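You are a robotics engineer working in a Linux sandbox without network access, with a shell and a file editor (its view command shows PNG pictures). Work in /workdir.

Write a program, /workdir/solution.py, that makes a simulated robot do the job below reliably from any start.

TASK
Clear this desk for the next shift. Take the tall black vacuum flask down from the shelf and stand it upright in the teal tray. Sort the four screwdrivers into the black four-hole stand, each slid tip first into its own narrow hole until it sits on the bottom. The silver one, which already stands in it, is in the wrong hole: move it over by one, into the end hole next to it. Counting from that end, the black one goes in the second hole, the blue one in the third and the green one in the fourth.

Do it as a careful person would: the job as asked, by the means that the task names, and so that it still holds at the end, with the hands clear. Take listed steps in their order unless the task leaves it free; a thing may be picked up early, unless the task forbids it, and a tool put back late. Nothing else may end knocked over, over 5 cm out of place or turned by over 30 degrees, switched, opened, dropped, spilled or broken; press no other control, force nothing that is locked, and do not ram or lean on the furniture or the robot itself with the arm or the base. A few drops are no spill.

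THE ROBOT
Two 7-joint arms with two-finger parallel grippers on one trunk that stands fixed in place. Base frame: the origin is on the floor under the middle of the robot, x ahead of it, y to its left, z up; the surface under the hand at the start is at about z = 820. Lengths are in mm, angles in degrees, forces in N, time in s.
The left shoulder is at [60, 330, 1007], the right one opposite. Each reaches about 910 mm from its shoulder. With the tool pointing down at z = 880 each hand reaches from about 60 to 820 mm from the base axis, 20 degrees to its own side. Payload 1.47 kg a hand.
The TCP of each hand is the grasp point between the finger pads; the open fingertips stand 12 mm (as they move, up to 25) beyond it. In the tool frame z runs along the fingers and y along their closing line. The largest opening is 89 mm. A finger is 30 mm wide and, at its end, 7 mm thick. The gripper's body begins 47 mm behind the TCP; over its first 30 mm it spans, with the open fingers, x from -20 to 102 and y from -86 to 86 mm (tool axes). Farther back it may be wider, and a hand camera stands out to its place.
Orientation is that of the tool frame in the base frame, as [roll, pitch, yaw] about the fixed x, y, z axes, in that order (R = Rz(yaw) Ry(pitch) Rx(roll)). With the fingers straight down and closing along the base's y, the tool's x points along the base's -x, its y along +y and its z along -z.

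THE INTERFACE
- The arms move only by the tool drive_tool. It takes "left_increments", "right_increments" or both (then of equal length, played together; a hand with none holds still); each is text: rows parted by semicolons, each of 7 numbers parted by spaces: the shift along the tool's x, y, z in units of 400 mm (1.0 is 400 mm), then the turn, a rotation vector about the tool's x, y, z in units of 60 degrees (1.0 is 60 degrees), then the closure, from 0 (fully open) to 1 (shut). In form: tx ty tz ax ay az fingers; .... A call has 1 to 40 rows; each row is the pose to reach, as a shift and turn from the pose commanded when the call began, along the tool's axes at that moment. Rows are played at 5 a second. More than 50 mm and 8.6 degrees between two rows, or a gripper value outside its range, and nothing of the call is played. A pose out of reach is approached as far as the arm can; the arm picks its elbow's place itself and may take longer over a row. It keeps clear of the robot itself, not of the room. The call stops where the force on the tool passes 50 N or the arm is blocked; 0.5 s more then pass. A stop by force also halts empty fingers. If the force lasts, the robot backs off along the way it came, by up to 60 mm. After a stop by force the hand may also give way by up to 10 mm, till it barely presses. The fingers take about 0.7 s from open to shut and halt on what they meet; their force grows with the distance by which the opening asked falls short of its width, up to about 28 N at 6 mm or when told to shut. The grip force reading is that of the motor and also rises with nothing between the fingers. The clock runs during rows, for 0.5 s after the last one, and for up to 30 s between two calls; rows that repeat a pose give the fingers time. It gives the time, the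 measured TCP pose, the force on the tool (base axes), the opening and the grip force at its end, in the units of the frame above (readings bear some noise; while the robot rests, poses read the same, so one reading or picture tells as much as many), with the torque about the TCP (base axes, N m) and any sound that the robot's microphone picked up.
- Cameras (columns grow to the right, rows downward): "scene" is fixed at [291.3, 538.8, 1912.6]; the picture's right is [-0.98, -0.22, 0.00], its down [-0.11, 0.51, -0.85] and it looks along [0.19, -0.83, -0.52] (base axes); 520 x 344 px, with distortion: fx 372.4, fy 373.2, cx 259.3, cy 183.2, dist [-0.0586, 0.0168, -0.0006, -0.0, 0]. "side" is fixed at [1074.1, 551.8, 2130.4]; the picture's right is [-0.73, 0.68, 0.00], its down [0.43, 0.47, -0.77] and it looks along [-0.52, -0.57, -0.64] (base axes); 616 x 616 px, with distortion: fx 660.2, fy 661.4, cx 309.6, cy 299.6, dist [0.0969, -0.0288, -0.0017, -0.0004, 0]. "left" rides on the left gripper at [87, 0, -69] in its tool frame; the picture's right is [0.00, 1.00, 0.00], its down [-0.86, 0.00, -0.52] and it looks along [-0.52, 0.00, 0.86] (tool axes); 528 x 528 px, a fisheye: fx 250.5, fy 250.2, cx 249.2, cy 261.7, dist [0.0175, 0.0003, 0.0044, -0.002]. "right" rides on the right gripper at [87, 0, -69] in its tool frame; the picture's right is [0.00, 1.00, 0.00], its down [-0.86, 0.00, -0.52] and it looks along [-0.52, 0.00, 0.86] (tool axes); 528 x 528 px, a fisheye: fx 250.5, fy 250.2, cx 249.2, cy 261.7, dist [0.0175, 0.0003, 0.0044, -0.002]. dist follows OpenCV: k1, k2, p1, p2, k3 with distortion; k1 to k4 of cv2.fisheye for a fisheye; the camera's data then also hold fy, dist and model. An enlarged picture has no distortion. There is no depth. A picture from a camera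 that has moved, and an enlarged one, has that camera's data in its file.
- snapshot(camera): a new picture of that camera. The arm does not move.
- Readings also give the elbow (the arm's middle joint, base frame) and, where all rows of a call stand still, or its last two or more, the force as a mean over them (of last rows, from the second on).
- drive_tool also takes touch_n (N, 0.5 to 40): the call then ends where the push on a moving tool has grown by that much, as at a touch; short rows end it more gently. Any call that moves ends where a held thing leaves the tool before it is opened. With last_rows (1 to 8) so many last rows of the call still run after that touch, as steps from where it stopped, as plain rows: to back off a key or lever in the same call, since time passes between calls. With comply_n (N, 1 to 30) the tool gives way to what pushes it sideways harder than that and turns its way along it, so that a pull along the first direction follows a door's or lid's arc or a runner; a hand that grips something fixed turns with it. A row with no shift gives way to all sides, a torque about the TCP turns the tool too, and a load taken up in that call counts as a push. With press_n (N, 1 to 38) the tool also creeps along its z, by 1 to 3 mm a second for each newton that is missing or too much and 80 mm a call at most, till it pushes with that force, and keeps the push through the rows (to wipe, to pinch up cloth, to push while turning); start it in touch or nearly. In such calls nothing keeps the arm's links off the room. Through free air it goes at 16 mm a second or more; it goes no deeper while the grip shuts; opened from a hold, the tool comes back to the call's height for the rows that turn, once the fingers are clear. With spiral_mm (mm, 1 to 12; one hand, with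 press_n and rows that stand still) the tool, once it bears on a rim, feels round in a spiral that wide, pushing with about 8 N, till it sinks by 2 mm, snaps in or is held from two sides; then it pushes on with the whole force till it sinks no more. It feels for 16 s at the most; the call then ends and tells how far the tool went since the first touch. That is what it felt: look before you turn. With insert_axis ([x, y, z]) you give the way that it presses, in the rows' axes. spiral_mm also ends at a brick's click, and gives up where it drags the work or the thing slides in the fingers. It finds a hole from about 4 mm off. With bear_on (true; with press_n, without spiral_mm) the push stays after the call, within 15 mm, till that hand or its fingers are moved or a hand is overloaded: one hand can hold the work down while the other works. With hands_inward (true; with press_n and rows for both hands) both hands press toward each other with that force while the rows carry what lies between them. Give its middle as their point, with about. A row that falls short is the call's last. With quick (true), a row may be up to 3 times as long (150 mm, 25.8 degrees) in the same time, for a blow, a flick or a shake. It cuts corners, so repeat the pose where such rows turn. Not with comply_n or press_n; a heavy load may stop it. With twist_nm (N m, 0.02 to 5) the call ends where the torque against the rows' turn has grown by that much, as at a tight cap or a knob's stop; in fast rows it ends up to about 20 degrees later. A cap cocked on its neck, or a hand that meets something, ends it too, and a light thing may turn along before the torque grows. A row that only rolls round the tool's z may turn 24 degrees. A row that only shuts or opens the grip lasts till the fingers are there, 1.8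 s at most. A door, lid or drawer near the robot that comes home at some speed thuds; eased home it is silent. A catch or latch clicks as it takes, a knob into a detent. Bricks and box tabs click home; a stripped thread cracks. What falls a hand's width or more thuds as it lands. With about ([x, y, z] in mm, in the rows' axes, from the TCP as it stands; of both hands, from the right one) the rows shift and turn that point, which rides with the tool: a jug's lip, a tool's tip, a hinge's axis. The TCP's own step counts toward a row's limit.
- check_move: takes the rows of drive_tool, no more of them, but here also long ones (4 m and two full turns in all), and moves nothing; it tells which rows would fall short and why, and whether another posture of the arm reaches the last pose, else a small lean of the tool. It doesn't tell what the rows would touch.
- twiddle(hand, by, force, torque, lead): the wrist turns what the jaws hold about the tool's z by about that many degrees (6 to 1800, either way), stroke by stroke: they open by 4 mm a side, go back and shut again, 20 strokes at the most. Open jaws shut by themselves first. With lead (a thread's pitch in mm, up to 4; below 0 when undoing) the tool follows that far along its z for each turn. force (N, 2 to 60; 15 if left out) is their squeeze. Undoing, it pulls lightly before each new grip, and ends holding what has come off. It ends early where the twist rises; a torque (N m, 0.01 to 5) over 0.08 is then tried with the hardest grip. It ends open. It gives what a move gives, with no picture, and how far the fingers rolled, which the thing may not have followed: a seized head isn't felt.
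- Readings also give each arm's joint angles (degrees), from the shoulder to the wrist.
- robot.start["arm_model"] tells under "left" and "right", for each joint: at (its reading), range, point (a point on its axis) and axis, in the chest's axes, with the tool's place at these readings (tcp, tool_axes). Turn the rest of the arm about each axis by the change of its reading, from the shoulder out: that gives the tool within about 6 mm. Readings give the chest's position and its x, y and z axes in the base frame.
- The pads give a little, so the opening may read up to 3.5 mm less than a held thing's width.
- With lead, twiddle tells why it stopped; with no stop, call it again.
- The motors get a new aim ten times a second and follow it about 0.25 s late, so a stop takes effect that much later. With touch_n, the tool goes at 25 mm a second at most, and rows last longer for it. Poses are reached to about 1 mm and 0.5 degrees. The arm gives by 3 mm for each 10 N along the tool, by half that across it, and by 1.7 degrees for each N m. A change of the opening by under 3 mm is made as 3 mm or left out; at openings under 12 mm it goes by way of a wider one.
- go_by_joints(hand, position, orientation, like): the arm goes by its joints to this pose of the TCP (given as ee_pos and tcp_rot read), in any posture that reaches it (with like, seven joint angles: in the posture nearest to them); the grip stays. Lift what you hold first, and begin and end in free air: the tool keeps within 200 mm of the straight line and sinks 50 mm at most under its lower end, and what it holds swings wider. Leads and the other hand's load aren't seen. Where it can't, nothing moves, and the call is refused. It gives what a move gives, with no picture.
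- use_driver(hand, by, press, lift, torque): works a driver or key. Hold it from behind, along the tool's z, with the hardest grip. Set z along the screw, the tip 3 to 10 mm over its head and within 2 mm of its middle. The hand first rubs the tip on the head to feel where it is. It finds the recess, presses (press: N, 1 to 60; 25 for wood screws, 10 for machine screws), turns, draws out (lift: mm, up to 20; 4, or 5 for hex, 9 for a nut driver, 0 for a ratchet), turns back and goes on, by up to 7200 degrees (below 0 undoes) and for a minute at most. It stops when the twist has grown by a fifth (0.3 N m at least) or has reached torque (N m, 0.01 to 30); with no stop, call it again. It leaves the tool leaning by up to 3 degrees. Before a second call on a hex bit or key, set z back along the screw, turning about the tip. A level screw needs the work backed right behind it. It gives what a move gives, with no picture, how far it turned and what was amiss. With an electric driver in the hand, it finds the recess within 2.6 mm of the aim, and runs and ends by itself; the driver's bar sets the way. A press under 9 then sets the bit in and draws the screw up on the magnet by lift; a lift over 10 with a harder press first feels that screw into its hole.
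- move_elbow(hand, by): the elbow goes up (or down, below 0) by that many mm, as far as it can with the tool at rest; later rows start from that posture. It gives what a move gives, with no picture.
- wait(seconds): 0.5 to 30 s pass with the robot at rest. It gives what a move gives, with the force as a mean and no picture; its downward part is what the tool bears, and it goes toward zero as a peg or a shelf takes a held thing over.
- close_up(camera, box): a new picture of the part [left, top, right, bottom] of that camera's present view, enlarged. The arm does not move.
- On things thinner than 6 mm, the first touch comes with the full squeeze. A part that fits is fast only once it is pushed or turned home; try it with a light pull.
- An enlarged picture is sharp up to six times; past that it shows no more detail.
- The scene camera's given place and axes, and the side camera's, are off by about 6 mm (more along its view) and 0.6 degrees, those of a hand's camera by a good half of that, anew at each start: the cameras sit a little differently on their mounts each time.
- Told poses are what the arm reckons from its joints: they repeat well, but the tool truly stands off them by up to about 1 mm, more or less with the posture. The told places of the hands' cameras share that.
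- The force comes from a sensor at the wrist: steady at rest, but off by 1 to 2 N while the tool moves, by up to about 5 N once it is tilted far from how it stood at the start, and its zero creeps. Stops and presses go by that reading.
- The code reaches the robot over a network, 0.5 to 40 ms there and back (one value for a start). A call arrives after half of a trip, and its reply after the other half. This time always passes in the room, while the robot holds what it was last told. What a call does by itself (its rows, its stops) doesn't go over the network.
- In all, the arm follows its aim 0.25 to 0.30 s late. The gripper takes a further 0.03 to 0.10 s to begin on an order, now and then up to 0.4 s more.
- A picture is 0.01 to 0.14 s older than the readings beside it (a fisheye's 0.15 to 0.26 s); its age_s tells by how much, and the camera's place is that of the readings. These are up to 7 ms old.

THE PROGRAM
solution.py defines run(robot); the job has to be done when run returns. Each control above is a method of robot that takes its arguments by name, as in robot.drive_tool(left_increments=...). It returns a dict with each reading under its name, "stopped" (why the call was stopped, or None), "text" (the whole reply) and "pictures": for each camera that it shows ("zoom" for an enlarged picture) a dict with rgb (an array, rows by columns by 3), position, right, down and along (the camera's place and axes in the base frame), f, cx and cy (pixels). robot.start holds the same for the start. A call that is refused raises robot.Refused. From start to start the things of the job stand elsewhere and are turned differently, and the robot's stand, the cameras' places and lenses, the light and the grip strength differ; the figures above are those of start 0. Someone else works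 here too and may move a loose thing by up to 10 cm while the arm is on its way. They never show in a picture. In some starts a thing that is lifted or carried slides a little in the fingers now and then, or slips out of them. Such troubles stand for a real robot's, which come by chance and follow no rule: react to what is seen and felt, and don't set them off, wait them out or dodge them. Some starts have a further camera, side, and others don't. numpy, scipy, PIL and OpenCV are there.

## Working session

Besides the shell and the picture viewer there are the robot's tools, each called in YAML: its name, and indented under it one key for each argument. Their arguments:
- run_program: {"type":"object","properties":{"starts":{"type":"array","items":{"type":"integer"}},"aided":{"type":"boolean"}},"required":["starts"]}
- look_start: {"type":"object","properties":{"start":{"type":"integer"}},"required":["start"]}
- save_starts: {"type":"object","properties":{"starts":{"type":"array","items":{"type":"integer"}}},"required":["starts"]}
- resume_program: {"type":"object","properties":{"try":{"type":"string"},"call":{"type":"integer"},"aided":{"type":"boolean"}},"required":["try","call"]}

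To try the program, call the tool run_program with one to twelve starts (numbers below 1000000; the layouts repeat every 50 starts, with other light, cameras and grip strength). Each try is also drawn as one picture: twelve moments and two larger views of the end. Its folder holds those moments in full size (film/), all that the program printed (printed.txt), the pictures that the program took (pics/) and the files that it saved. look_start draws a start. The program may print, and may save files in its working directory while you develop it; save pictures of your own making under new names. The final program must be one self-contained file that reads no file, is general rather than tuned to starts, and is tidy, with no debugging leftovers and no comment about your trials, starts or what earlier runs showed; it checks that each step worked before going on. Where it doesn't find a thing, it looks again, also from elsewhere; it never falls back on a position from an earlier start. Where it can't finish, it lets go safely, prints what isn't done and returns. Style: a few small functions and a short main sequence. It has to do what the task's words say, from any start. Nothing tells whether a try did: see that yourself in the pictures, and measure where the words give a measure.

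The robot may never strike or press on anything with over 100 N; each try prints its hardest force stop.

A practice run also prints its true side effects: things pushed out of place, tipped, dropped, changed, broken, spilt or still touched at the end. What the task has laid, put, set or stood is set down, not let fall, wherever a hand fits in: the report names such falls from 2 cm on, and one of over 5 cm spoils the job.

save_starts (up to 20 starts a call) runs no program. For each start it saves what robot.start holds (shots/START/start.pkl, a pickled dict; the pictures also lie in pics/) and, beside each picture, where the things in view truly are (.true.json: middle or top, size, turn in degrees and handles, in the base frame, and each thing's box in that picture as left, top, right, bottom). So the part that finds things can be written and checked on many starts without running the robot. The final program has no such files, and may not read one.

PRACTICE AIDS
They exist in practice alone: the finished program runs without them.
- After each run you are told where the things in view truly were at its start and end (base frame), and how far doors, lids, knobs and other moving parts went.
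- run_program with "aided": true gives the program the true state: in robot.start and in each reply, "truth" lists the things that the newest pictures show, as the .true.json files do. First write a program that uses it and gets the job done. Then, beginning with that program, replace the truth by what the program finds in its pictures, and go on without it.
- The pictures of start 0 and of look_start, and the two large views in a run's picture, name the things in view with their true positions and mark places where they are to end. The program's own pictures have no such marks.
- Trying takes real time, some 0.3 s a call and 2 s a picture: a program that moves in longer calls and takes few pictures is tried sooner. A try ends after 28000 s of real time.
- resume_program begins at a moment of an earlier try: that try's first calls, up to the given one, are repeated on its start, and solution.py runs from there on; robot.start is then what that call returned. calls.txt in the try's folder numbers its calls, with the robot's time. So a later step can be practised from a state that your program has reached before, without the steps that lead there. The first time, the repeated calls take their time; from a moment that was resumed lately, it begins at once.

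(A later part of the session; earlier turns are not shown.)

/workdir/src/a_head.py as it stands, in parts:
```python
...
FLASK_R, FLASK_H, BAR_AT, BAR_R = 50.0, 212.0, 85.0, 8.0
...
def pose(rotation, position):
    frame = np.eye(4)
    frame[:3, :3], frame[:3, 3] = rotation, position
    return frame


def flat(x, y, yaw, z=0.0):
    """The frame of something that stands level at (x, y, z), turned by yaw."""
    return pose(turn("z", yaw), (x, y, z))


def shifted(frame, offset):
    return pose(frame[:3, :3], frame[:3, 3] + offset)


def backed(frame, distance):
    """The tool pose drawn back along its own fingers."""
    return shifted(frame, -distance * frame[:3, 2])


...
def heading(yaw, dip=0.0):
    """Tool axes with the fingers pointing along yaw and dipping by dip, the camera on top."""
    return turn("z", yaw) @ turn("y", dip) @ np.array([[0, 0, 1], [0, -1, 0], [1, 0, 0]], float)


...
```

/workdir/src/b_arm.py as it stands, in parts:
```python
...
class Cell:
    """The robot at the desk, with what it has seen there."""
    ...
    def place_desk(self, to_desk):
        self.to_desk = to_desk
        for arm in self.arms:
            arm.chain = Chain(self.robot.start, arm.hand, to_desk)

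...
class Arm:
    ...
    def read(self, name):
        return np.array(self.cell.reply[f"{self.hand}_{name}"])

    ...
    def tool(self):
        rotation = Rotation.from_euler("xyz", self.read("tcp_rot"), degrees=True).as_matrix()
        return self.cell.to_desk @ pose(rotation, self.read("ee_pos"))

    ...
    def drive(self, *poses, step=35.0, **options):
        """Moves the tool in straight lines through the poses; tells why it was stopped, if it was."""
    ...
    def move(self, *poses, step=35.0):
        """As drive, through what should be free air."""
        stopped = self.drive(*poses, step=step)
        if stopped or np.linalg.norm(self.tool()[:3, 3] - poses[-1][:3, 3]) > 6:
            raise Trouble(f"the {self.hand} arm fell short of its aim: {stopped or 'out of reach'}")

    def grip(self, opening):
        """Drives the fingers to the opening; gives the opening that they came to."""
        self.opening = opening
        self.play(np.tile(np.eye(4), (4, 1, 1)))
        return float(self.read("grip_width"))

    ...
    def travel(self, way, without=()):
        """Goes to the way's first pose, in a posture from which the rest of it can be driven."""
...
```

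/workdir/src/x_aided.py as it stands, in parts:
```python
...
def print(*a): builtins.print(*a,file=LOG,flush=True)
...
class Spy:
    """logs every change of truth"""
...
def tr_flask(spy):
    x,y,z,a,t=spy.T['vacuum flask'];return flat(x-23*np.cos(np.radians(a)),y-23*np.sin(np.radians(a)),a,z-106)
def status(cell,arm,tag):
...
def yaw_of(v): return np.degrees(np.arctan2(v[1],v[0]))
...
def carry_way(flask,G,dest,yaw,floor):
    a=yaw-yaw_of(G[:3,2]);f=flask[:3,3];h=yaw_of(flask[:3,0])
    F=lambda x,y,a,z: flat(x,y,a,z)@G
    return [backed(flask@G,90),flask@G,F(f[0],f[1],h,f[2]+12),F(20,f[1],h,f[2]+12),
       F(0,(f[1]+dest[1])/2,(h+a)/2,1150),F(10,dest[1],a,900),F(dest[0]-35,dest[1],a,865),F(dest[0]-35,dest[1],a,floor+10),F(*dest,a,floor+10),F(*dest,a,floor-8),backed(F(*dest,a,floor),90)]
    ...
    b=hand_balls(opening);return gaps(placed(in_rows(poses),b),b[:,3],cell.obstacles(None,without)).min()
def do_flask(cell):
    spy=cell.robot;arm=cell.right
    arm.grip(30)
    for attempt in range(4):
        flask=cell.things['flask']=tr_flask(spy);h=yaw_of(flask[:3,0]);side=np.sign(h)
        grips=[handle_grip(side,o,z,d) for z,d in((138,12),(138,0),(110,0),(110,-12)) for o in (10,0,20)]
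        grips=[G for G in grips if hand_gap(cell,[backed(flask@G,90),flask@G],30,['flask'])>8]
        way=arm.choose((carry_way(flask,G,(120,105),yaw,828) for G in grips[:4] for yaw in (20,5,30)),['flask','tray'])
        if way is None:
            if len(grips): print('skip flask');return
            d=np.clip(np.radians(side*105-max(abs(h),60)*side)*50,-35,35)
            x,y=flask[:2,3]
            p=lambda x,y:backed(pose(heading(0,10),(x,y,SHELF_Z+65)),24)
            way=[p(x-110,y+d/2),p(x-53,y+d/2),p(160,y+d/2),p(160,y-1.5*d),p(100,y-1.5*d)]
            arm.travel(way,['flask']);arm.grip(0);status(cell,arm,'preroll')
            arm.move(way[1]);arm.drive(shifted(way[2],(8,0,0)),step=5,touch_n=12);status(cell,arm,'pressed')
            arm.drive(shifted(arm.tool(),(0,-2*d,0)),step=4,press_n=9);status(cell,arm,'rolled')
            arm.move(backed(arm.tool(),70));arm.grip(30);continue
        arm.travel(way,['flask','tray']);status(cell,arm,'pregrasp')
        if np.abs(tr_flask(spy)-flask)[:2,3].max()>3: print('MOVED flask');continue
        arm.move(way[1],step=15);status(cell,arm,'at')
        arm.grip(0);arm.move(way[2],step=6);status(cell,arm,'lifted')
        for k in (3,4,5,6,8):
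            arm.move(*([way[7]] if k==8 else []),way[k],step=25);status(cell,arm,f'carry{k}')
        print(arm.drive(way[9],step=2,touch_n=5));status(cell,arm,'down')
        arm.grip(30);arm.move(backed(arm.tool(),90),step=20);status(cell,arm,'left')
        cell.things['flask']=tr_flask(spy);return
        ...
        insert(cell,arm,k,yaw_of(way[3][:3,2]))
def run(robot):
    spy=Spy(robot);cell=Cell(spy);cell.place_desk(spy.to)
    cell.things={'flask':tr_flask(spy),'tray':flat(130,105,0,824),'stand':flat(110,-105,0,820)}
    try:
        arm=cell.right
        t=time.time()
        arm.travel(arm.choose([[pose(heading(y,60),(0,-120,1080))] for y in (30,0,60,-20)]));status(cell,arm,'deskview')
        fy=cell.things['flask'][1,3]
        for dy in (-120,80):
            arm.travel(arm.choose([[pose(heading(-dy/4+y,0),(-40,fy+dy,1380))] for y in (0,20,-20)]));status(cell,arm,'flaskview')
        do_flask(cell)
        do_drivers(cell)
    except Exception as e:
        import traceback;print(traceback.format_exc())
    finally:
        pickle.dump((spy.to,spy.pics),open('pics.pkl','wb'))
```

run_program:
  starts: [0,1,2,3,5,6]
  aided: true

```text
start 0: the program ran to its end; ended at 198 s after 147 calls; force stops 0; side effects: none; picture: runs/012_start0/film.png
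truly, at the start (base frame, mm): vacuum flask middle [585.0, -622.0, 1416.0], turned 31.0 degrees; job tray middle [771.0, -346.0, 836.0], turned -135.0 degrees; screwdriver middle [622.0, -471.0, 890.0], turned -135.0 degrees; desk stand hole one top [640.0, -449.0, 828.0], turned -135.0 degrees; screwdriver middle [473.0, -515.0, 826.0], turned -135.0 degrees; desk stand hole two top [619.0, -470.0, 828.0], turned -135.0 degrees; screwdriver middle [437.0, -550.0, 826.0], turned -135.0 degrees; desk stand hole three top [598.0, -491.0, 828.0], turned -135.0 degrees; screwdriver middle [402.0, -586.0, 826.0], turned -135.0 degrees; desk stand hole four top [576.0, -513.0, 828.0], turned -135.0 degrees; light bar wall switch middle [398.0, -879.0, 1067.0], turned to 12.0 degrees (shut -12.0, open 12.0); solder reel middle [226.0, -1117.0, 1353.0], turned -135.0 degrees; ceramic fuse middle [64.0, -771.0, 824.0], turned -115.0 degrees; solder reel middle [226.0, -1117.0, 1379.0], turned -95.0 degrees; lithium cell middle [230.0, -930.0, 852.0], turned -135.0 degrees; contact plate middle [106.0, -884.0, 832.0], turned -135.0 degrees
truly, at the end (base frame, mm): vacuum flask middle [771.0, -316.0, 934.0], turned 62.0 degrees; job tray middle [771.0, -347.0, 836.0], turned -135.0 degrees; screwdriver middle [642.0, -447.0, 890.0], turned -146.0 degrees; desk stand hole one top [641.0, -449.0, 828.0], turned -135.0 degrees; screwdriver middle [621.0, -470.0, 890.0], turned 120.0 degrees; desk stand hole two top [619.0, -470.0, 828.0], turned -135.0 degrees; screwdriver middle [597.0, -492.0, 890.0], turned 147.0 degrees; desk stand hole three top [598.0, -491.0, 828.0], turned -135.0 degrees; screwdriver middle [575.0, -513.0, 890.0], turned 62.0 degrees; desk stand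 hole four top [577.0, -512.0, 828.0], turned -135.0 degrees; screwdriver stand middle [609.0, -480.0, 857.0], turned -135.0 degrees; light bar wall switch middle [398.0, -879.0, 1067.0], turned to 12.0 degrees (shut -12.0, open 12.0); hot air wand cord middle [742.0, -375.0, 1198.0]; shelf power supply power switch middle [659.0, -410.0, 1335.0], turned to 12.0 degrees (shut -12.0, open 12.0)
truly, parts that move: light bar wall switch turns from -12 (shut) to 12 (open) degrees: 12 at the start, 12 to 12 on the way, 12 at the end; shelf power supply output button slides from 0 (shut) to 3 (open) mm: -0 at the start, -0 to -0 on the way, -0 at the end; shelf power supply power switch turns from -12 (shut) to 12 (open) degrees: 12 at the start, 12 to 12 on the way, 12 at the end; shelf power supply voltage dial turns from 0 (shut) to 240 (open) degrees: 120 at the start, 120 to 120 on the way, 120 at the end; wide rework station iron heat dial turns from 0 (shut) to 240 (open) degrees: 0 at the start, 0 to 0 on the way, 0 at the end; wide rework station iron switch turns from -12 (shut) to 12 (open) degrees: -12 at the start, -12 to -12 on the way, -12 at the end; stereo microscope focus knob turns from 0 (shut) to 240 (open) degrees: 0 at the start, 0 to 0 on the way, 0 at the end; stereo microscope ring light switch turns from -12 (shut) to 12 (open) degrees: -12 at the start, -12 to -12 on the way, -12 at the end

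start 1: the program ran to its end; ended at 203 s after 145 calls; force stops 0; side effects: flask tipped; flask was dropped, not set down; picture: runs/012_start1/film.png
truly, at the start (base frame, mm): vacuum flask middle [569.0, -653.0, 1416.0], turned -104.0 degrees; job tray middle [771.0, -346.0, 836.0], turned -135.0 degrees; screwdriver middle [622.0, -471.0, 890.0], turned -135.0 degrees; desk stand hole one top [640.0, -449.0, 828.0], turned -135.0 degrees; screwdriver middle [473.0, -515.0, 826.0], turned -135.0 degrees; desk stand hole two top [619.0, -470.0, 828.0], turned -135.0 degrees; screwdriver middle [437.0, -550.0, 826.0], turned -135.0 degrees; desk stand hole three top [598.0, -491.0, 828.0], turned -135.0 degrees; screwdriver middle [402.0, -586.0, 826.0], turned -135.0 degrees; desk stand hole four top [576.0, -513.0, 828.0], turned -135.0 degrees; solder reel middle [226.0, -1117.0, 1353.0], turned -135.0 degrees; ceramic fuse middle [64.0, -771.0, 824.0], turned -115.0 degrees; solder reel middle [226.0, -1117.0, 1379.0], turned -95.0 degrees; lithium cell middle [230.0, -930.0, 852.0], turned -135.0 degrees; contact plate middle [106.0, -884.0, 832.0], turned -135.0 degrees
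truly, at the end (base frame, mm): vacuum flask middle [777.0, -383.0, 913.0], turned -145.0 degrees; job tray middle [724.0, -358.0, 836.0], turned -131.0 degrees; screwdriver middle [637.0, -451.0, 890.0], turned -136.0 degrees; desk stand hole one top [638.0, -450.0, 828.0], turned -134.0 degrees; screwdriver middle [614.0, -472.0, 890.0], turned 121.0 degrees; desk stand hole two top [617.0, -472.0, 828.0], turned -134.0 degrees; screwdriver middle [597.0, -491.0, 890.0], turned 129.0 degrees; desk stand hole three top [596.0, -493.0, 828.0], turned -134.0 degrees; screwdriver middle [578.0, -514.0, 890.0], turned 70.0 degrees; desk stand hole four top [575.0, -515.0, 828.0], turned -134.0 degrees; screwdriver stand middle [607.0, -483.0, 857.0], turned -134.0 degrees; hot air wand cord middle [742.0, -375.0, 1198.0]; shelf power supply power switch middle [659.0, -410.0, 1335.0], turned to 12.0 degrees (shut -12.0, open 12.0)
truly, parts that move: shelf power supply power switch turns from -12 (shut) to 12 (open) degrees: 12 at the start, 12 to 12 on the way, 12 at the end; shelf power supply voltage dial turns from 0 (shut) to 240 (open) degrees: 120 at the start, 120 to 120 on the way, 120 at the end; wide rework station iron heat dial turns from 0 (shut) to 240 (open) degrees: 0 at the start, 0 to 0 on the way, 0 at the end; shelf power supply output button slides from 0 (shut) to 3 (open) mm: -0 at the start, -0 to -0 on the way, -0 at the end; wide rework station iron switch turns from -12 (shut) to 12 (open) degrees: -12 at the start, -12 to -12 on the way, -12 at the end; stereo microscope ring light switch turns from -12 (shut) to 12 (open) degrees: -12 at the start, -12 to -12 on the way, -12 at the end; orange multimeter range dial turns from 0 (shut) to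 150 (open) degrees: 0 at the start, 0 to 0 on the way, 0 at the end

start 2: the program ran to its end; ended at 174 s after 133 calls; force stops 0; side effects: none; picture: runs/012_start2/film.png
truly, at the start (base frame, mm): vacuum flask middle [507.0, -704.0, 1416.0], turned 53.0 degrees; job tray middle [771.0, -346.0, 836.0], turned -135.0 degrees; screwdriver middle [622.0, -471.0, 890.0], turned -135.0 degrees; desk stand hole one top [640.0, -449.0, 828.0], turned -135.0 degrees; screwdriver middle [473.0, -515.0, 826.0], turned -135.0 degrees; desk stand hole two top [619.0, -470.0, 828.0], turned -135.0 degrees; screwdriver middle [437.0, -550.0, 826.0], turned -135.0 degrees; desk stand hole three top [598.0, -491.0, 828.0], turned -135.0 degrees; screwdriver middle [402.0, -586.0, 826.0], turned -135.0 degrees; desk stand hole four top [576.0, -513.0, 828.0], turned -135.0 degrees; light bar wall switch middle [398.0, -879.0, 1067.0], turned to 12.0 degrees (shut -12.0, open 12.0); solder reel middle [226.0, -1117.0, 1353.0], turned -135.0 degrees; ceramic fuse middle [64.0, -771.0, 824.0], turned -115.0 degrees; solder reel middle [226.0, -1117.0, 1379.0], turned -95.0 degrees; lithium cell middle [230.0, -930.0, 852.0], turned -135.0 degrees; contact plate middle [106.0, -884.0, 832.0], turned -135.0 degrees
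truly, at the end (base frame, mm): vacuum flask middle [769.0, -315.0, 934.0], turned 73.0 degrees; job tray middle [771.0, -346.0, 836.0], turned -135.0 degrees; screwdriver middle [641.0, -448.0, 890.0], turned -142.0 degrees; desk stand hole one top [640.0, -449.0, 828.0], turned -135.0 degrees; screwdriver middle [621.0, -470.0, 890.0], turned 120.0 degrees; desk stand hole two top [619.0, -470.0, 828.0], turned -135.0 degrees; screwdriver middle [595.0, -492.0, 890.0], turned 131.0 degrees; desk stand hole three top [598.0, -491.0, 828.0], turned -135.0 degrees; screwdriver middle [574.0, -513.0, 890.0], turned 70.0 degrees; desk stand hole four top [576.0, -513.0, 828.0], turned -135.0 degrees; screwdriver stand middle [608.0, -481.0, 857.0], turned -135.0 degrees; light bar wall switch middle [398.0, -879.0, 1067.0], turned to 12.0 degrees (shut -12.0, open 12.0); hot air wand cord middle [743.0, -375.0, 1198.0]; shelf power supply power switch middle [659.0, -410.0, 1335.0], turned to 12.0 degrees (shut -12.0, open 12.0)
truly, parts that move: light bar wall switch turns from -12 (shut) to 12 (open) degrees: 12 at the start, 12 to 12 on the way, 12 at the end; shelf power supply output button slides from 0 (shut) to 3 (open) mm: -0 at the start, -0 to -0 on the way, -0 at the end; shelf power supply power switch turns from -12 (shut) to 12 (open) degrees: 12 at the start, 12 to 12 on the way, 12 at the end; shelf power supply voltage dial turns from 0 (shut) to 240 (open) degrees: 120 at the start, 120 to 120 on the way, 120 at the end; wide rework station iron heat dial turns from 0 (shut) to 240 (open) degrees: 0 at the start, 0 to 0 on the way, 0 at the end; stereo microscope focus knob turns from 0 (shut) to 240 (open) degrees: 0 at the start, 0 to 0 on the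 way, 0 at the end; stereo microscope ring light switch turns from -12 (shut) to 12 (open) degrees: -12 at the start, -12 to -12 on the way, -12 at the end; third chair seat turns from 0 (shut) to 360 (open) degrees: 0 at the start, 0 to 0 on the way, 0 at the end

start 3: the program ran to its end; ended at 38 s after 35 calls; force stops 0; side effects: none; picture: runs/012_start3/film.png
truly, at the start (base frame, mm): vacuum flask middle [456.0, -560.0, 1416.0], turned 44.0 degrees; job tray middle [629.0, -276.0, 836.0], turned -135.0 degrees; screwdriver middle [480.0, -400.0, 890.0], turned -135.0 degrees; desk stand hole one top [499.0, -378.0, 828.0], turned -135.0 degrees; screwdriver middle [331.0, -444.0, 826.0], turned -135.0 degrees; desk stand hole two top [477.0, -400.0, 828.0], turned -135.0 degrees; screwdriver middle [296.0, -480.0, 826.0], turned -135.0 degrees; desk stand hole three top [456.0, -421.0, 828.0], turned -135.0 degrees; screwdriver middle [260.0, -515.0, 826.0], turned -135.0 degrees; desk stand hole four top [435.0, -442.0, 828.0], turned -135.0 degrees; light bar wall switch middle [257.0, -809.0, 1067.0], turned to 12.0 degrees (shut -12.0, open 12.0); shelf power supply output button middle [470.0, -388.0, 1378.0], slid to -0.0 (shut 0.0, open 3.0)
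truly, at the end (base frame, mm): vacuum flask middle [446.0, -566.0, 1416.0], turned 57.0 degrees; job tray middle [629.0, -276.0, 836.0], turned -135.0 degrees; screwdriver middle [480.0, -400.0, 890.0], turned -135.0 degrees; desk stand hole one top [499.0, -378.0, 828.0], turned -135.0 degrees; screwdriver middle [331.0, -444.0, 826.0], turned -135.0 degrees; desk stand hole two top [477.0, -400.0, 828.0], turned -135.0 degrees; screwdriver middle [296.0, -480.0, 826.0], turned -135.0 degrees; desk stand hole three top [456.0, -421.0, 828.0], turned -135.0 degrees; screwdriver middle [260.0, -515.0, 826.0], turned -135.0 degrees; desk stand hole four top [435.0, -442.0, 828.0], turned -135.0 degrees; shelf power supply output button middle [470.0, -388.0, 1378.0], slid to -0.0 (shut 0.0, open 3.0); shelf power supply voltage dial middle [504.0, -344.0, 1374.0], turned to 120.0 degrees (shut 0.0, open 240.0); shelf power supply middle [572.0, -450.0, 1390.0], turned -135.0 degrees; shelf power supply power switch middle [517.0, -339.0, 1335.0], turned to 12.0 degrees (shut -12.0, open 12.0); bagged screen middle [602.0, -466.0, 1475.0], turned -139.0 degrees; bagged screen middle [599.0, -456.0, 1484.0], turned -132.0 degrees
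truly, parts that move: light bar wall switch turns from -12 (shut) to 12 (open) degrees: 12 at the start, 12 to 12 on the way, 12 at the end; shelf power supply output button slides from 0 (shut) to 3 (open) mm: -0 at the start, -0 to -0 on the way, -0 at the end; shelf power supply power switch turns from -12 (shut) to 12 (open) degrees: 12 at the start, 12 to 12 on the way, 12 at the end; shelf power supply voltage dial turns from 0 (shut) to 240 (open) degrees: 120 at the start, 120 to 120 on the way, 120 at the end; wide rework station iron heat dial turns from 0 (shut) to 240 (open) degrees: 0 at the start, 0 to 0 on the way, 0 at the end

start 5: the program ran to its end; ended at 176 s after 128 calls; force stops 0; side effects: flask tipped; tray pick was pushed out of place; desk stand was pushed out of place; flask was dropped, not set down; picture: runs/012_start5/film.png
truly, at the start (base frame, mm): vacuum flask middle [453.0, -618.0, 1416.0], turned -135.0 degrees; job tray middle [629.0, -346.0, 836.0], turned -135.0 degrees; screwdriver middle [480.0, -471.0, 890.0], turned -135.0 degrees; desk stand hole one top [499.0, -449.0, 828.0], turned -135.0 degrees; screwdriver middle [331.0, -515.0, 826.0], turned -135.0 degrees; desk stand hole two top [477.0, -470.0, 828.0], turned -135.0 degrees; screwdriver middle [296.0, -550.0, 826.0], turned -135.0 degrees; desk stand hole three top [456.0, -491.0, 828.0], turned -135.0 degrees; screwdriver middle [260.0, -586.0, 826.0], turned -135.0 degrees; desk stand hole four top [435.0, -513.0, 828.0], turned -135.0 degrees; light bar wall switch middle [257.0, -879.0, 1067.0], turned to 12.0 degrees (shut -12.0, open 12.0); shelf power supply output button middle [470.0, -459.0, 1378.0], slid to -0.0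 (shut 0.0, open 3.0); lithium cell middle [88.0, -930.0, 852.0], turned -135.0 degrees
truly, at the end (base frame, mm): vacuum flask middle [481.0, -407.0, 893.0], turned -118.0 degrees; job tray middle [666.0, -284.0, 836.0], turned -157.0 degrees; screwdriver middle [519.0, -530.0, 889.0], turned -165.0 degrees; desk stand hole one top [544.0, -516.0, 828.0], turned -153.0 degrees; screwdriver middle [509.0, -526.0, 913.0], turned 133.0 degrees; screwdriver middle [492.0, -540.0, 890.0], turned 130.0 degrees; desk stand hole three top [491.0, -542.0, 828.0], turned -153.0 degrees; screwdriver middle [466.0, -557.0, 890.0], turned 70.0 degrees; desk stand hole four top [464.0, -556.0, 828.0], turned -153.0 degrees; screwdriver stand middle [504.0, -536.0, 857.0], turned -153.0 degrees; light bar wall switch middle [257.0, -879.0, 1067.0], turned to 12.0 degrees (shut -12.0, open 12.0); hot air wand cord middle [601.0, -375.0, 1198.0]; shelf power supply power switch middle [517.0, -410.0, 1335.0], turned to 12.0 degrees (shut -12.0, open 12.0)
truly, parts that move: light bar wall switch turns from -12 (shut) to 12 (open) degrees: 12 at the start, 12 to 12 on the way, 12 at the end; shelf power supply output button slides from 0 (shut) to 3 (open) mm: -0 at the start, -0 to -0 on the way, -0 at the end; shelf power supply power switch turns from -12 (shut) to 12 (open) degrees: 12 at the start, 12 to 12 on the way, 12 at the end; shelf power supply voltage dial turns from 0 (shut) to 240 (open) degrees: 120 at the start, 120 to 120 on the way, 120 at the end; wide rework station iron heat dial turns from 0 (shut) to 240 (open) degrees: 0 at the start, 0 to 0 on the way, 0 at the end; wide rework station iron switch turns from -12 (shut) to 12 (open) degrees: -12 at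 the start, -12 to -12 on the way, -12 at the end; stereo microscope focus knob turns from 0 (shut) to 240 (open) degrees: 0 at the start, 0 to 0 on the way, 0 at the end; stereo microscope ring light switch turns from -12 (shut) to 12 (open) degrees: -12 at the start, -12 to -12 on the way, -12 at the end

start 6: the program ran to its end; ended at 176 s after 138 calls; force stops 0; side effects: none; picture: runs/012_start6/film.png
truly, at the start (base frame, mm): vacuum flask middle [565.0, -665.0, 1416.0], turned -92.0 degrees; job tray middle [771.0, -346.0, 836.0], turned -135.0 degrees; screwdriver middle [622.0, -471.0, 890.0], turned -135.0 degrees; desk stand hole one top [640.0, -449.0, 828.0], turned -135.0 degrees; screwdriver middle [473.0, -515.0, 826.0], turned -135.0 degrees; desk stand hole two top [619.0, -470.0, 828.0], turned -135.0 degrees; screwdriver middle [437.0, -550.0, 826.0], turned -135.0 degrees; desk stand hole three top [598.0, -491.0, 828.0], turned -135.0 degrees; screwdriver middle [402.0, -586.0, 826.0], turned -135.0 degrees; desk stand hole four top [576.0, -513.0, 828.0], turned -135.0 degrees; light bar wall switch middle [398.0, -879.0, 1067.0], turned to 12.0 degrees (shut -12.0, open 12.0); solder reel middle [226.0, -1117.0, 1353.0], turned -135.0 degrees; ceramic fuse middle [64.0, -771.0, 824.0], turned -115.0 degrees; solder reel middle [226.0, -1117.0, 1379.0], turned -95.0 degrees; lithium cell middle [230.0, -930.0, 852.0], turned -135.0 degrees; contact plate middle [106.0, -884.0, 832.0], turned -135.0 degrees
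truly, at the end (base frame, mm): vacuum flask middle [738.0, -350.0, 934.0], turned -111.0 degrees; job tray middle [771.0, -346.0, 836.0], turned -135.0 degrees; screwdriver middle [642.0, -448.0, 890.0], turned -148.0 degrees; desk stand hole one top [640.0, -449.0, 828.0], turned -135.0 degrees; screwdriver middle [619.0, -473.0, 890.0], turned 130.0 degrees; desk stand hole two top [619.0, -470.0, 828.0], turned -135.0 degrees; screwdriver middle [595.0, -492.0, 890.0], turned 140.0 degrees; desk stand hole three top [598.0, -491.0, 828.0], turned -135.0 degrees; screwdriver middle [575.0, -513.0, 890.0], turned 102.0 degrees; desk stand hole four top [577.0, -512.0, 828.0], turned -135.0 degrees; screwdriver stand middle [608.0, -481.0, 857.0], turned -135.0 degrees; light bar wall switch middle [398.0, -879.0, 1067.0], turned to 12.0 degrees (shut -12.0, open 12.0); hot air wand cord middle [742.0, -375.0, 1198.0]; shelf power supply power switch middle [659.0, -410.0, 1335.0], turned to 12.0 degrees (shut -12.0, open 12.0); shelf power supply output button middle [611.0, -459.0, 1378.0], slid to -0.0 (shut 0.0, open 3.0)
truly, parts that move: light bar wall switch turns from -12 (shut) to 12 (open) degrees: 12 at the start, 12 to 12 on the way, 12 at the end; shelf power supply output button slides from 0 (shut) to 3 (open) mm: -0 at the start, -0 to -0 on the way, -0 at the end; shelf power supply power switch turns from -12 (shut) to 12 (open) degrees: 12 at the start, 12 to 12 on the way, 12 at the end; shelf power supply voltage dial turns from 0 (shut) to 240 (open) degrees: 120 at the start, 120 to 120 on the way, 120 at the end; wide rework station iron heat dial turns from 0 (shut) to 240 (open) degrees: 0 at the start, 0 to 0 on the way, 0 at the end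; wide rework station iron switch turns from -12 (shut) to 12 (open) degrees: -12 at the start, -12 to -12 on the way, -12 at the end; stereo microscope ring light switch turns from -12 (shut) to 12 (open) degrees: -12 at the start, -12 to -12 on the way, -12 at the end; stereo microscope focus knob turns from 0 (shut) to 240 (open) degrees: 0 at the start, 0 to 0 on the way, 0 at the end
```

```bash
cd /workdir; for s in 0 1 2 3 5 6; do echo "== $s"; grep -E "CHANGE|MOVED|STOP|Trouble|Error|skip" runs/012_start$s/log.txt | grep -v "changed by as much" | cut -c1-200 | head -12; done; grep -E "HELD (lifted|carry|down)|^[0-9]+ (lifted|carry|down|left)" runs/012_start1/log.txt | head -16 | cut -c1-150;  grep -E "HELD (lifted|carry|down)|^[0-9]+ (lifted|carry|down|left)" runs/012_start5/log.txt | head -16| cut -c1-150
```

```text
== 0
  CHANGE 51 drive_tool vacuum flask [118.5 129.5 938.  113.    5. ] [108.6 126.7 934.  107.    0. ] tcp [ 79.9 180.3 971.1]
== 1
  CHANGE 51 drive_tool vacuum flask [116.4  77.9 945.  -87.   22. ] [105.8  81.4 945.  -87.   17. ] tcp [123.4  18.1 979. ]
  CHANGE 52 drive_tool vacuum flask [105.8  81.4 945.  -87.   17. ] [ 55.6  39.7 948.  -95.   15. ] tcp [ 40.6 -11.8 997.9]
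  CHANGE 52 drive_tool job tray [130.5 104.8 836.  -90.    0. ] [105.8  63.  836.  -85.    0. ] tcp [ 40.6 -11.8 997.9]
  CHANGE 55 go_by_joints vacuum flask [ 55.6  38.3 948.  -95.   15. ] [ 160.2   83.5  913.  -100.    81. ] tcp [  71.3  -33.3 1029. ]
== 2
== 3
    raise Trouble(f"the {self.hand} arm fell short of its aim: {stopped or 'out of reach'}")
<run_path>.Trouble: the right arm fell short of its aim: out of reach
== 5
  CHANGE 41 drive_tool vacuum flask [ 118.5   80.   942.  -100.    11. ] [107.9  80.7 936.  -85.    1. ] tcp [100.7  19.8 975.5]
  CHANGE 42 drive_tool vacuum flask [107.9  80.7 936.  -85.    1. ] [  47.8   60.2  947.  -106.    17. ] tcp [ 13.1  12.1 994.6]
  CHANGE 42 drive_tool job tray [129.1 104.8 836.  -90.    0. ] [114.2  74.4 836.  -92.    0. ] tcp [ 13.1  12.1 994.6]
  CHANGE 45 go_by_joints vacuum flask [  48.5   59.5  947.  -106.    17. ] [ 64.  -35.3 894.  -79.   88. ] tcp [  55.2  -47.9 1046.4]
  CHANGE 45 go_by_joints job tray [114.2  74.4 836.  -92.    0. ] [ 111.4  174.8  836.  -112.     0. ] tcp [  55.2  -47.9 1046.4]
  CHANGE 45 go_by_joints desk stand hole one [110. -60. 828. -90.   0.] [ 143.9  -86.9  828.  -104.     0. ] tcp [  55.2  -47.9 1046.4]
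  CHANGE 53 drive_tool vacuum flask [ 64.  -35.3 894.  -79.   88. ] [ 61.2 -31.  895.  -87.   88. ] tcp [ 134.7 -123.8  936.1]
  CHANGE 63 drive_tool vacuum flask [ 61.2 -31.  895.  -87.   88. ] [ 66.2 -40.2 893.  -74.   89. ] tcp [142.6 -96.1 925.8]
  CHANGE 71 snapshot desk stand hole one [ 143.9  -86.9  828.  -104.     0. ] [ 176.5  -78.4  828.  -105.     0. ] tcp None
  CHANGE 79 drive_tool desk stand hole one [ 176.5  -78.4  828.  -105.     0. ] [ 179.3  -77.   828.  -105.     0. ] tcp [ 166.6 -126.1 1008.9]
  CHANGE 81 drive_tool desk stand hole one [ 179.3  -77.   828.  -105.     0. ] [ 182.8  -76.3  828.  -106.     0. ] tcp [ 170.4 -125.3 1010.2]
  CHANGE 82 drive_tool desk stand hole one [ 182.8  -76.3  828.  -106.     0. ] [ 189.2  -75.6  828.  -108.     0. ] tcp [ 170.2 -124.7  966.2]
== 6
  CHANGE 49 drive_tool vacuum flask [119.2  80.7 938.  -76.    5. ] [109.3  79.3 934.  -66.    0. ] tcp [123.9  18.1 969.9]
  HELD lifted [-31.  -59.7  28.2] [-97.   0.]
38 lifted t 45.7 p [ 187.5 -284.2 1461.1] F [-1.6 -0.3 -4.9] M [-43.8  17.   -2. ] w 18.3 28.4 q [ 13. -13. -38.  88. -40.  29.  32.]
  HELD carry3 [-30.3 -59.5  29.2] [-97.   0.]
40 carry3 t 48.1 p [  -2.5 -283.2 1462.6] F [-1.6 -0.4 -5. ] M [-43.8  14.1   0. ] w 18.3 27.7 q [  4. -43. -11. 109. -56.  49.  44.]
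  HELD carry4 [-30.5 -60.   27.2] [-88.   4.]
42 carry4 t 51.7 p [  -7.7 -134.7 1290.8] F [-1.3 -0.4 -5.2] M [-46.    3.5  -2. ] w 17.1 28.1 q [ -3. -40.  -1. 133. -73.  31.  76.]
  HELD carry5 [-30.7 -59.2  26.5] [-80.   4.]
44 carry5 t 54.9 p [  13.    19.1 1041.5] F [-1.6 -0.7 -5.3] M [-45.3  -5.7  -1. ] w 17.1 27.5 q [  -2.   -5.   11.  134. -122.   40.  138.]
  HELD carry6 [-30.9 -59.3  27.4] [-80.   4.]
46 carry6 t 56.4 p [  89.4   16.6 1005.9] F [-1.2 -0.6 -5.2] M [-46.7  -2.8   0. ] w 17.1 27.7 q [  -6.    7.    7.  125. -135.   38.  147.]
  HELD carry8 [-33.3 -59.   20.1] [-87.  22.]
48 carry8 t 58.0 p [123.7  18.1 980.5] F [-1.9 -0.1  0.6] M [17.7  4.9  6. ] w 15.9 27.6 q [  -7.   14.    6.  120. -140.   39.  152.]
  HELD down [-33.2 -58.2  20.1] [-87.  22.]
50 down t 59.4 p [123.9  17.8 980. ] F [-1.   0.1 -0.1] M [12.  -7.8 -4. ] w 15.9 28.2 q [  -7.   14.    6.  120. -141.   40.  153.]
53 left t 64.6 p [ 40.6 -11.8 997.9] F [-0.9 -0.8 -0.6] M [ 2.8 -4.2 -3. ] w 30.0 0.1 q [  -4.   -1.    9.  136. -133.   42.  149.]
  HELD lifted [-36.3   0.2  30. ] [-90.   1.]
  HELD lifted [-29.1 -59.6  28.5] [-89.   0.]
28 lifted t 34.9 p [ 185.4 -277.1 1462.7] F [-0.   0.4 -6.4] M [-43.8  -4.2  -5. ] w 17.5 24.1 q [ 35. -52. -36. 102. -69.  50.  32.]
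  HELD carry3 [-28.7 -60.1  26.5] [-90.   4.]
30 carry3 t 37.4 p [   8.  -274.6 1462.7] F [-0.1  0.6 -6.4] M [-47.4  -4.9  -7. ] w 16.5 24.1 q [ 21. -66. -11. 114. -60.  66.  34.]
  HELD carry4 [-28.8 -59.9  28.1] [-94.   7.]
32 carry4 t 40.2 p [ -15.  -129.2 1290.3] F [ 0.1  0.4 -6.2] M [-46.7   1.4  -4. ] w 16.0 23.9 q [ 16. -68.  -0. 146. -67.  58.  66.]
  HELD carry5 [-29.4 -58.7  30.2] [-100.   10.]
34 carry5 t 43.4 p [  -8.4   19.4 1040. ] F [ 0.1  0.4 -6.8] M [-46.7  -1.4  -6. ] w 16.0 23.4 q [  6. -29.  22. 156. -87.  57. 128.]
  HELD carry6 [-29.1 -58.6  30.2] [-101.   10.]
36 carry6 t 45.0 p [  66.7   18.9 1005.7] F [ 0.2  0.4 -6.3] M [-46.    3.5  -4. ] w 16.0 24.5 q [  -1.  -16.   17.  151. -105.   54.  138.]
  HELD carry8 [-29.  -58.7  29.5] [-100.   11.]
38 carry8 t 46.6 p [100.7  19.6 979.5] F [-0.1  0.5 -6.5] M [-47.4   3.5  -7. ] w 16.0 23.9 q [  -4.   -8.   15.  148. -113.   55.  144.]
  HELD down [-29.2 -58.1  29.2] [-100.   11.]
40 down t 48.1 p [100.6  20.  976. ] F [ 0.3  0.6 -4.6] M [-28.3  -8.5  -4. ] w 15.5 24.3 q [  -4.   -7.   15.  148. -114.   56.  145.]
43 left t 51.4 p [ 13.1  12.1 994.6] F [ 0.5  0.9 -3.2] M [-4.2 -5.7 -7. ] w 30.5 0.3 q [  4. -21.  21. 157. -97.  58. 138.]
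57 lifted t 80.5 p [ 135.7 -125.  1015.3] F [-0.2  0.2 -0.1] M [-0.7 -0.7 -3. ] w 0.0 19.6 q [ 42. -69. -76. 141. -18.  36. -59.]
```

```bash
cd /workdir; for s in 0 2 6; do echo "== $s"; grep -E "HELD" runs/012_start$s/log.txt | cut -c1-80 | awk '{printf "%s |", $0} NR%3==0{print ""}'; echo; done; echo == 1;grep -E "HELD" runs/012_start1/log.txt | tail -22| cut -c1-80 | awk '{printf "%s |", $0} NR%3==0{print ""}'; cat runs/012_start3/log.txt | cut -c1-170 | tail -32 | grep -v "^      fl"
```

```text
== 0
  HELD lifted [-32.2  60.1  18.5] [100.   1.] |  HELD carry3 [-28.8  60.8  22. ] [100.   2.] |  HELD carry4 [-29.   60.7  22.3] [105.   2.] |
  HELD carry5 [-28.8  60.4  21.7] [109.   2.] |  HELD carry6 [-28.4  60.4  23.8] [112.   4.] |  HELD carry8 [-28.9  60.4  25.1] [113.   6.] |
  HELD down [-28.7  60.4  25.2] [113.   5.] |  HELD silver [-34.9   0.3  32.1] [-101.    4.] |  HELD silver [-71.5   2.4  34.7] [-90.   0.] |
  HELD lifted [-34.6  -0.5  32.8] [-101.    4.] |  HELD over [-35.1  -0.5  32. ] [-101.    4.] |  HELD in [-34.4  -0.4  32.6] [-101.    3.] |
  HELD grip [-40.8   0.4  19.3] [-90.  90.] |  HELD grip [-40.2 -49.8  19.1] [-90.  90.] |  HELD lifted [-40.6   0.1  19.1] [-90.  90.] |
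  HELD aim [-40.3   0.2  19.1] [165.   0.] |  HELD over [-40.4  -0.   19. ] [165.   0.] |  HELD in [-40.4  -9.3  49.3] [-101.    3.] |
  HELD in [-40.4   0.   19.6] [165.   0.] |  HELD in [-73.4   2.7   4.2] [-90.   0.] |  HELD grip [-42.4   0.8  19.3] [-90.  90.] |
  HELD grip [-41.8 -50.9  19.1] [-90.  90.] |  HELD lifted [-42.2  -0.2  19.3] [-90.  90.] |  HELD aim [-41.8   0.8  19.7] [175.   0.] |
  HELD over [-42.2  -0.3  19.1] [-168.    0.] |  HELD in [-42.   -1.9  49.2] [165.   0.] |  HELD in [-42.    0.1  18.8] [-168.    0.] |
  HELD in [-75.   -1.9  33.5] [-90.   0.] |  HELD grip [-41.2   0.2  20.1] [-90.  90.] |  HELD lifted [-41.4   0.   20.1] [-91.  90.] |
  HELD aim [-41.   -0.3  20.6] [114.   0.] |  HELD over [-41.4  -0.1  19.8] [107.   1.] |  HELD in [-40.8  -3.1  47.3] [-168.    3.] |
  HELD in [-40.8  -0.   19.9] [106.   1.] |
== 2
  HELD lifted [-28.9  59.   28.4] [97.  0.] |  HELD carry3 [-29.3  59.8  27.8] [97.  0.] |  HELD carry4 [-29.2  59.9  27.6] [108.   0.] |
  HELD carry5 [-29.5  59.7  27.7] [119.   1.] |  HELD carry6 [-29.2  59.8  28. ] [119.   1.] |  HELD carry8 [-29.   60.   27.7] [119.   1.] |
  HELD down [-29.   59.6  27.9] [119.   0.] |  HELD silver [-34.9  -0.5  31.3] [-96.   2.] |  HELD silver [-71.9   2.4  33.2] [-90.   0.] |
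  HELD lifted [-35.4  -0.2  31.9] [-96.   3.] |  HELD over [-35.6  -0.2  31.4] [-96.   2.] |  HELD in [-34.9  -0.2  32. ] [-97.   3.] |
  HELD grip [-41.5  -0.   20.4] [-90.  90.] |  HELD grip [-41.5 -49.5  20.5] [-90.  90.] |  HELD lifted [-42.    0.2  20. ] [-90.  90.] |
  HELD aim [-42.6   0.2  21. ] [165.   0.] |  HELD over [-41.5   0.3  21. ] [165.   0.] |  HELD in [-41.8  -8.5  49.2] [-97.   3.] |
  HELD in [-41.6   0.5  20.8] [165.   0.] |  HELD in [-74.5   3.4   3.8] [-90.   0.] |  HELD grip [-41.3   0.3  19.6] [-91.  90.] |
  HELD grip [-41.7 -49.2  19.7] [-90.  90.] |  HELD lifted [-41.5  -0.4  19.2] [-90.  90.] |  HELD aim [-41.6  -0.   19.9] [175.   0.] |
  HELD over [-40.9   0.3  19.8] [175.   0.] |  HELD in [-41.1  -2.   51.5] [165.   0.] |  HELD in [-41.   -0.1  19.7] [175.   0.] |
  HELD in [-74.   -2.1  34.4] [-90.   0.] |  HELD grip [-41.9   0.2  19.5] [-90.  90.] |  HELD lifted [-41.8  -0.2  20.2] [-90.  90.] |
  HELD aim [-42.1  -0.   20. ] [115.   0.] |  HELD over [-41.3  -0.1  19. ] [115.   0.] |  HELD in [-41.3  -4.1  46.4] [176.   4.] |
  HELD in [-41.2  -0.4  19.8] [115.   0.] |
== 6
  HELD lifted [-27.3 -60.3  28.6] [-98.   0.] |  HELD carry3 [-27.4 -59.9  28.1] [-98.   1.] |  HELD carry4 [-27.  -60.3  27.4] [-88.   1.] |
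  HELD carry5 [-27.5 -60.1  27.5] [-78.   3.] |  HELD carry6 [-27.1 -60.4  26.5] [-78.   3.] |  HELD carry8 [-28.2 -60.8  23.7] [-76.   6.] |
  HELD down [-28.1 -59.9  23.9] [-76.   5.] |  HELD silver [-35.1   0.5  32.7] [-104.    2.] |  HELD silver [-71.7   2.7  35.2] [-90.   0.] |
  HELD lifted [-35.7   0.6  32.8] [-104.    2.] |  HELD over [-35.4  -0.3  33. ] [-104.    2.] |  HELD in [-35.   -0.5  32.8] [-103.    2.] |
  HELD grip [-40.6  -0.4  19.2] [-90.  90.] |  HELD grip [-40.6 -49.9  19.3] [-90.  90.] |  HELD lifted [-41.   -0.3  19.6] [-90.  90.] |
  HELD aim [-40.8   0.   18.8] [175.   0.] |  HELD over [-40.8  -0.4  19.5] [175.   0.] |  HELD in [-40.6  -2.8  51.2] [-103.    2.] |
  HELD in [-40.5  -0.1  18.8] [175.   0.] |  HELD in [-73.5   0.4   3.9] [-90.   0.] |  HELD grip [-40.3  -0.2  20.3] [-90.  90.] |
  HELD grip [-41.  -50.5  20. ] [-90.  90.] |  HELD lifted [-40.4  -0.   20.2] [-90.  90.] |  HELD aim [-40.8  -0.7  20.1] [-175.    1.] |
  HELD over [-40.6  -0.5  20.1] [-175.    1.] |  HELD in [-40.9   0.4  46.3] [175.   2.] |  HELD in [-40.8  -0.7  20. ] [-175.    1.] |
  HELD in [-73.9  -0.5  32.7] [-90.   0.] |  HELD grip [-41.9   0.5  19.4] [-90.  90.] |  HELD lifted [-41.2  -0.6  20. ] [-90.  90.] |
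  HELD aim [-41.3   0.2  20. ] [115.   0.] |  HELD over [-42.3  -0.   19.5] [124.   0.] |  HELD in [-41.8  -3.4  45.7] [-175.    5.] |
  HELD in [-41.8  -0.2  18.3] [147.   1.] |
== 1
  HELD grip [-43.1   0.1  19.4] [-90.  90.] |  HELD grip [-42.3 -51.5  19.4] [-90.  90.] |  HELD lifted [-43.    0.5  19. ] [-90.  90.] |
  HELD aim [-43.   -0.2  19.2] [166.   0.] |  HELD over [-43.1   0.   19.7] [166.   0.] |  HELD in [-43.3  -8.3  47.3] [-91.   2.] |
  HELD in [-43.3  -0.1  19.5] [166.   0.] |  HELD in [-76.3   4.5   5.4] [-89.   0.] |  HELD grip [-40.2   0.2  19.9] [-90.  90.] |
  HELD grip [-40.9 -51.4  19.9] [-90.  90.] |  HELD lifted [-40.9   0.6  19.1] [-90.  90.] |  HELD aim [-40.4   0.   19.6] [175.   1.] |
  HELD over [-41.1  -0.   19.8] [174.   0.] |  HELD in [-40.7  -5.   47. ] [166.   2.] |  HELD in [-40.8  -0.4  19.7] [174.   0.] |
  HELD in [-73.8  -1.1  34.6] [-89.   0.] |  HELD grip [-41.6   0.   19.4] [-90.  90.] |  HELD lifted [-40.8   0.   19.2] [-90.  90.] |
  HELD aim [-41.3  -0.   19.4] [115.   1.] |  HELD over [-41.1   0.3  19.9] [115.   0.] |  HELD in [-41.4  -4.3  50.3] [174.   3.] |
  HELD in [-41.4  -0.1  19.4] [115.   0.] |9 flaskview t 10.4 p [ -40.2 -362.9 1379.4] F [ 0.1 -0.6  0.1] M [1.4 1.4 9. ] w 88.9 0.1 q [ 115.  -83.   30.  136. -101.  141.   36.]
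13 flaskview t 14.2 p [ -40.1 -162.6 1379.2] F [ 0.1 -0.6  0.1] M [1.4 1.4 9. ] w 88.9 0.0 q [ 105.  -43.  -20.  126. -115.  153.   77.]
18 preroll t 21.3 p [  73.7 -235.5 1378.7] F [ 0.4 -0.6  0. ] M [2.1 0.7 8. ] w 0.0 22.8 q [ 10. -61.  -4. 131. -68.  59.  59.]
  STOP 20 drive_tool stopped in row 4 (right hand): the force on the tool changed by as much as was asked; the commanded pose now l
21 pressed t 23.9 p [ 134.3 -233.2 1380.4] F [-2.8 -0.5 -0.1] M [ 2.1 -3.5  6. ] w 0.0 22.7 q [ 10. -54. -12. 127. -73.  51.  60.]
  HELD rolled [ 46.8 -28.   64.5] [102.   0.]
23 rolled t 26.1 p [ 134.4 -259.5 1380.9] F [-9.7  0.8  0.1] M [ 0.  -4.2  9. ] w 0.0 21.6 q [ 10. -57. -14. 129. -73.  50.  57.]
29 preroll t 33.0 p [  76.6 -251.6 1378.8] F [-0.2 -0.5  0.1] M [2.8 1.4 8. ] w 0.0 22.9 q [  6. -63.  -5. 132. -66.  56.  56.]
  STOP 31 drive_tool stopped in row 3 (right hand): the force on the tool changed by as much as was asked; the commanded pose now l
  HELD pressed [ 48.2 -21.5  65.4] [100.   0.]
32 pressed t 35.4 p [ 134.3 -250.9 1379.8] F [-0.6 -1.   0. ] M [ 2.8  0.  11. ] w 0.0 21.9 q [  6. -55. -13. 128. -71.  48.  58.]
  HELD rolled [ 48.4 -23.1  63.9] [101.   0.]
34 rolled t 36.6 p [ 134.3 -254.2 1379.7] F [-11.1   0.9   0.1] M [ 0.7 -6.4 12. ] w 0.0 22.3 q [  6. -56. -13. 129. -71.  48.  57.]
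Traceback (most recent call last):
  File "solution.py", line 530, in run
    do_flask(cell)
    ~~~~~~~~^^^^^^
  File "solution.py", line 481, in do_flask
    arm.move(backed(arm.tool(),70));arm.grip(30);continue
    ~~~~~~~~^^^^^^^^^^^^^^^^^^^^^^^
  File "solution.py", line 325, in move
    raise Trouble(f"the {self.hand} arm fell short of its aim: {stopped or 'out of reach'}")
<run_path>.Trouble: the right arm fell short of its aim: out of reach
```

```bash
cd /workdir; python - <<'EOF'
s=open('src/x_aided.py').read()
i=s.index('def do_flask')
s=s[:i]+'''
def run(robot):
    spy=Spy(robot);cell=Cell(spy);cell.place_desk(spy.to)
    cell.things={'flask':tr_flask(spy),'tray':flat(130,105,0,824),'stand':flat(110,-105,0,820)}
    arm=cell.right;arm.grip(30)
    def show(tag):
        status(cell,arm,tag)
    home=None
    for o,z,d,deep in ((0,130,0,12),(0,138,0,12),(0,112,0,12),(0,125,12,12),(-4,130,0,12),(6,130,0,12),(0,130,0,6),(0,130,-12,12),(0,143,0,12)):
        spy.snapshot(camera='scene');flask=cell.things['flask']=tr_flask(spy);side=np.sign(yaw_of(flask[:3,0]))
        if spy.T['vacuum flask'][4]>3: break
        G=backed(pose(heading(-side*(90+o),d),(BAR_AT,0,z)),deep)
        way=carry_way(flask,G,(130,105),5,828)[:6]
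        arm.travel(way,['flask','tray']);print('VARIANT',o,z,d,deep)
        arm.move(way[1],step=15);arm.grip(0);arm.move(way[2],step=6);show('lifted')
        for k in (3,4,5,4,3):
            arm.move(way[k],step=25);show(f'carry{k}')
        if spy.T['vacuum flask'][4]>5: break
        arm.move(way[2],step=25);arm.drive(shifted(way[1],(0,0,-8)),step=3,touch_n=6);arm.grip(30);arm.drive(backed(arm.tool(),90),step=20);show('left')
    pickle.dump((spy.to,spy.pics),open('pics.pkl','wb'))
'''
open('src/x_var.py','w').write(s)
EOF
cat src/a_head.py src/b_arm.py src/x_var.py > solution.py
```

```text
(no output)
```

run_program:
  starts: [5]
  aided: true

```text
start 5: the program crashed; ended at 24 s after 15 calls; force stops 0; side effects: flask is still touched; picture: runs/013_start5/film.png
truly, at the start (base frame, mm): vacuum flask middle [453.0, -618.0, 1416.0], turned -135.0 degrees; job tray middle [629.0, -346.0, 836.0], turned -135.0 degrees; screwdriver middle [480.0, -471.0, 890.0], turned -135.0 degrees; desk stand hole one top [499.0, -449.0, 828.0], turned -135.0 degrees; screwdriver middle [331.0, -515.0, 826.0], turned -135.0 degrees; desk stand hole two top [477.0, -470.0, 828.0], turned -135.0 degrees; screwdriver middle [296.0, -550.0, 826.0], turned -135.0 degrees; desk stand hole three top [456.0, -491.0, 828.0], turned -135.0 degrees; screwdriver middle [260.0, -586.0, 826.0], turned -135.0 degrees; desk stand hole four top [435.0, -513.0, 828.0], turned -135.0 degrees; light bar wall switch middle [257.0, -879.0, 1067.0], turned to 12.0 degrees (shut -12.0, open 12.0); shelf power supply output button middle [470.0, -459.0, 1378.0], slid to -0.0 (shut 0.0, open 3.0); lithium cell middle [88.0, -930.0, 852.0], turned -135.0 degrees
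truly, at the end (base frame, mm): vacuum flask middle [518.0, -289.0, 1021.0], turned -132.0 degrees; job tray middle [629.0, -346.0, 836.0], turned -135.0 degrees; screwdriver middle [480.0, -471.0, 890.0], turned -135.0 degrees; desk stand hole one top [499.0, -449.0, 828.0], turned -135.0 degrees; screwdriver middle [331.0, -515.0, 826.0], turned -135.0 degrees; desk stand hole two top [477.0, -470.0, 828.0], turned -135.0 degrees; screwdriver middle [296.0, -550.0, 826.0], turned -135.0 degrees; desk stand hole three top [456.0, -491.0, 828.0], turned -135.0 degrees; screwdriver middle [260.0, -586.0, 826.0], turned -135.0 degrees; desk stand hole four top [435.0, -513.0, 828.0], turned -135.0 degrees; hot air wand cord middle [601.0, -375.0, 1198.0]; screwdriver stand middle [467.0, -481.0, 857.0], turned -135.0 degrees; shelf power supply power switch middle [517.0, -410.0, 1335.0], turned to 12.0 degrees (shut -12.0, open 12.0); shelf power supply voltage dial middle [504.0, -415.0, 1374.0], turned to 120.0 degrees (shut 0.0, open 240.0); soldering iron cord middle [686.0, -317.0, 1330.0]; shelf power supply output button middle [470.0, -459.0, 1378.0], slid to -0.0 (shut 0.0, open 3.0)
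truly, parts that move: light bar wall switch turns from -12 (shut) to 12 (open) degrees: 12 at the start, 12 to 12 on the way, 12 at the end; shelf power supply output button slides from 0 (shut) to 3 (open) mm: -0 at the start, -0 to -0 on the way, -0 at the end; shelf power supply voltage dial turns from 0 (shut) to 240 (open) degrees: 120 at the start, 120 to 120 on the way, 120 at the end; shelf power supply power switch turns from -12 (shut) to 12 (open) degrees: 12 at the start, 12 to 12 on the way, 12 at the end; wide rework station iron heat dial turns from 0 (shut) to 240 (open) degrees: 0 at the start, 0 to 0 on the way, 0 at the end
Traceback (most recent call last):
  File "solution.py", line 480, in run
    arm.move(way[k],step=25);show(f'carry{k}')
    ~~~~~~~~^^^^^^^^^^^^^^^^
  File "solution.py", line 325, in move
    raise Trouble(f"the {self.hand} arm fell short of its aim: {stopped or 'out of reach'}")
<run_path>.Trouble: the right arm fell short of its aim: out of reach
```

```bash
cd /workdir; d=$(ls -d runs/*_start5 | tail -1); grep -E "VARIANT|HELD|^[0-9]+ (lifted|carry)" $d/log.txt | sed -E 's/^[0-9]+ [a-z0-9]+ t [0-9.]+ p \[[^]]*\] F \[[^]]*\] M (\[[^]]*\]) w ([0-9.]+).*/ \1 \2/' | awk '/VARIANT/{print;next} /HELD/{printf "%s",$0;next} {print}'
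```

```text
VARIANT 0 130 0 12
  HELD lifted [-25.1 -61.   12.3] [-90.   2.] [-43.1  -3.5 -13. ] 16.0
  HELD carry3 [-28.6 -61.   11.5] [-90.   1.] [-46.   -0.7  -9. ] 16.0
  HELD carry4 [-29.8 -60.9  10.8] [-90.   1.] [-46.   -7.8  -1. ] 16.0
```

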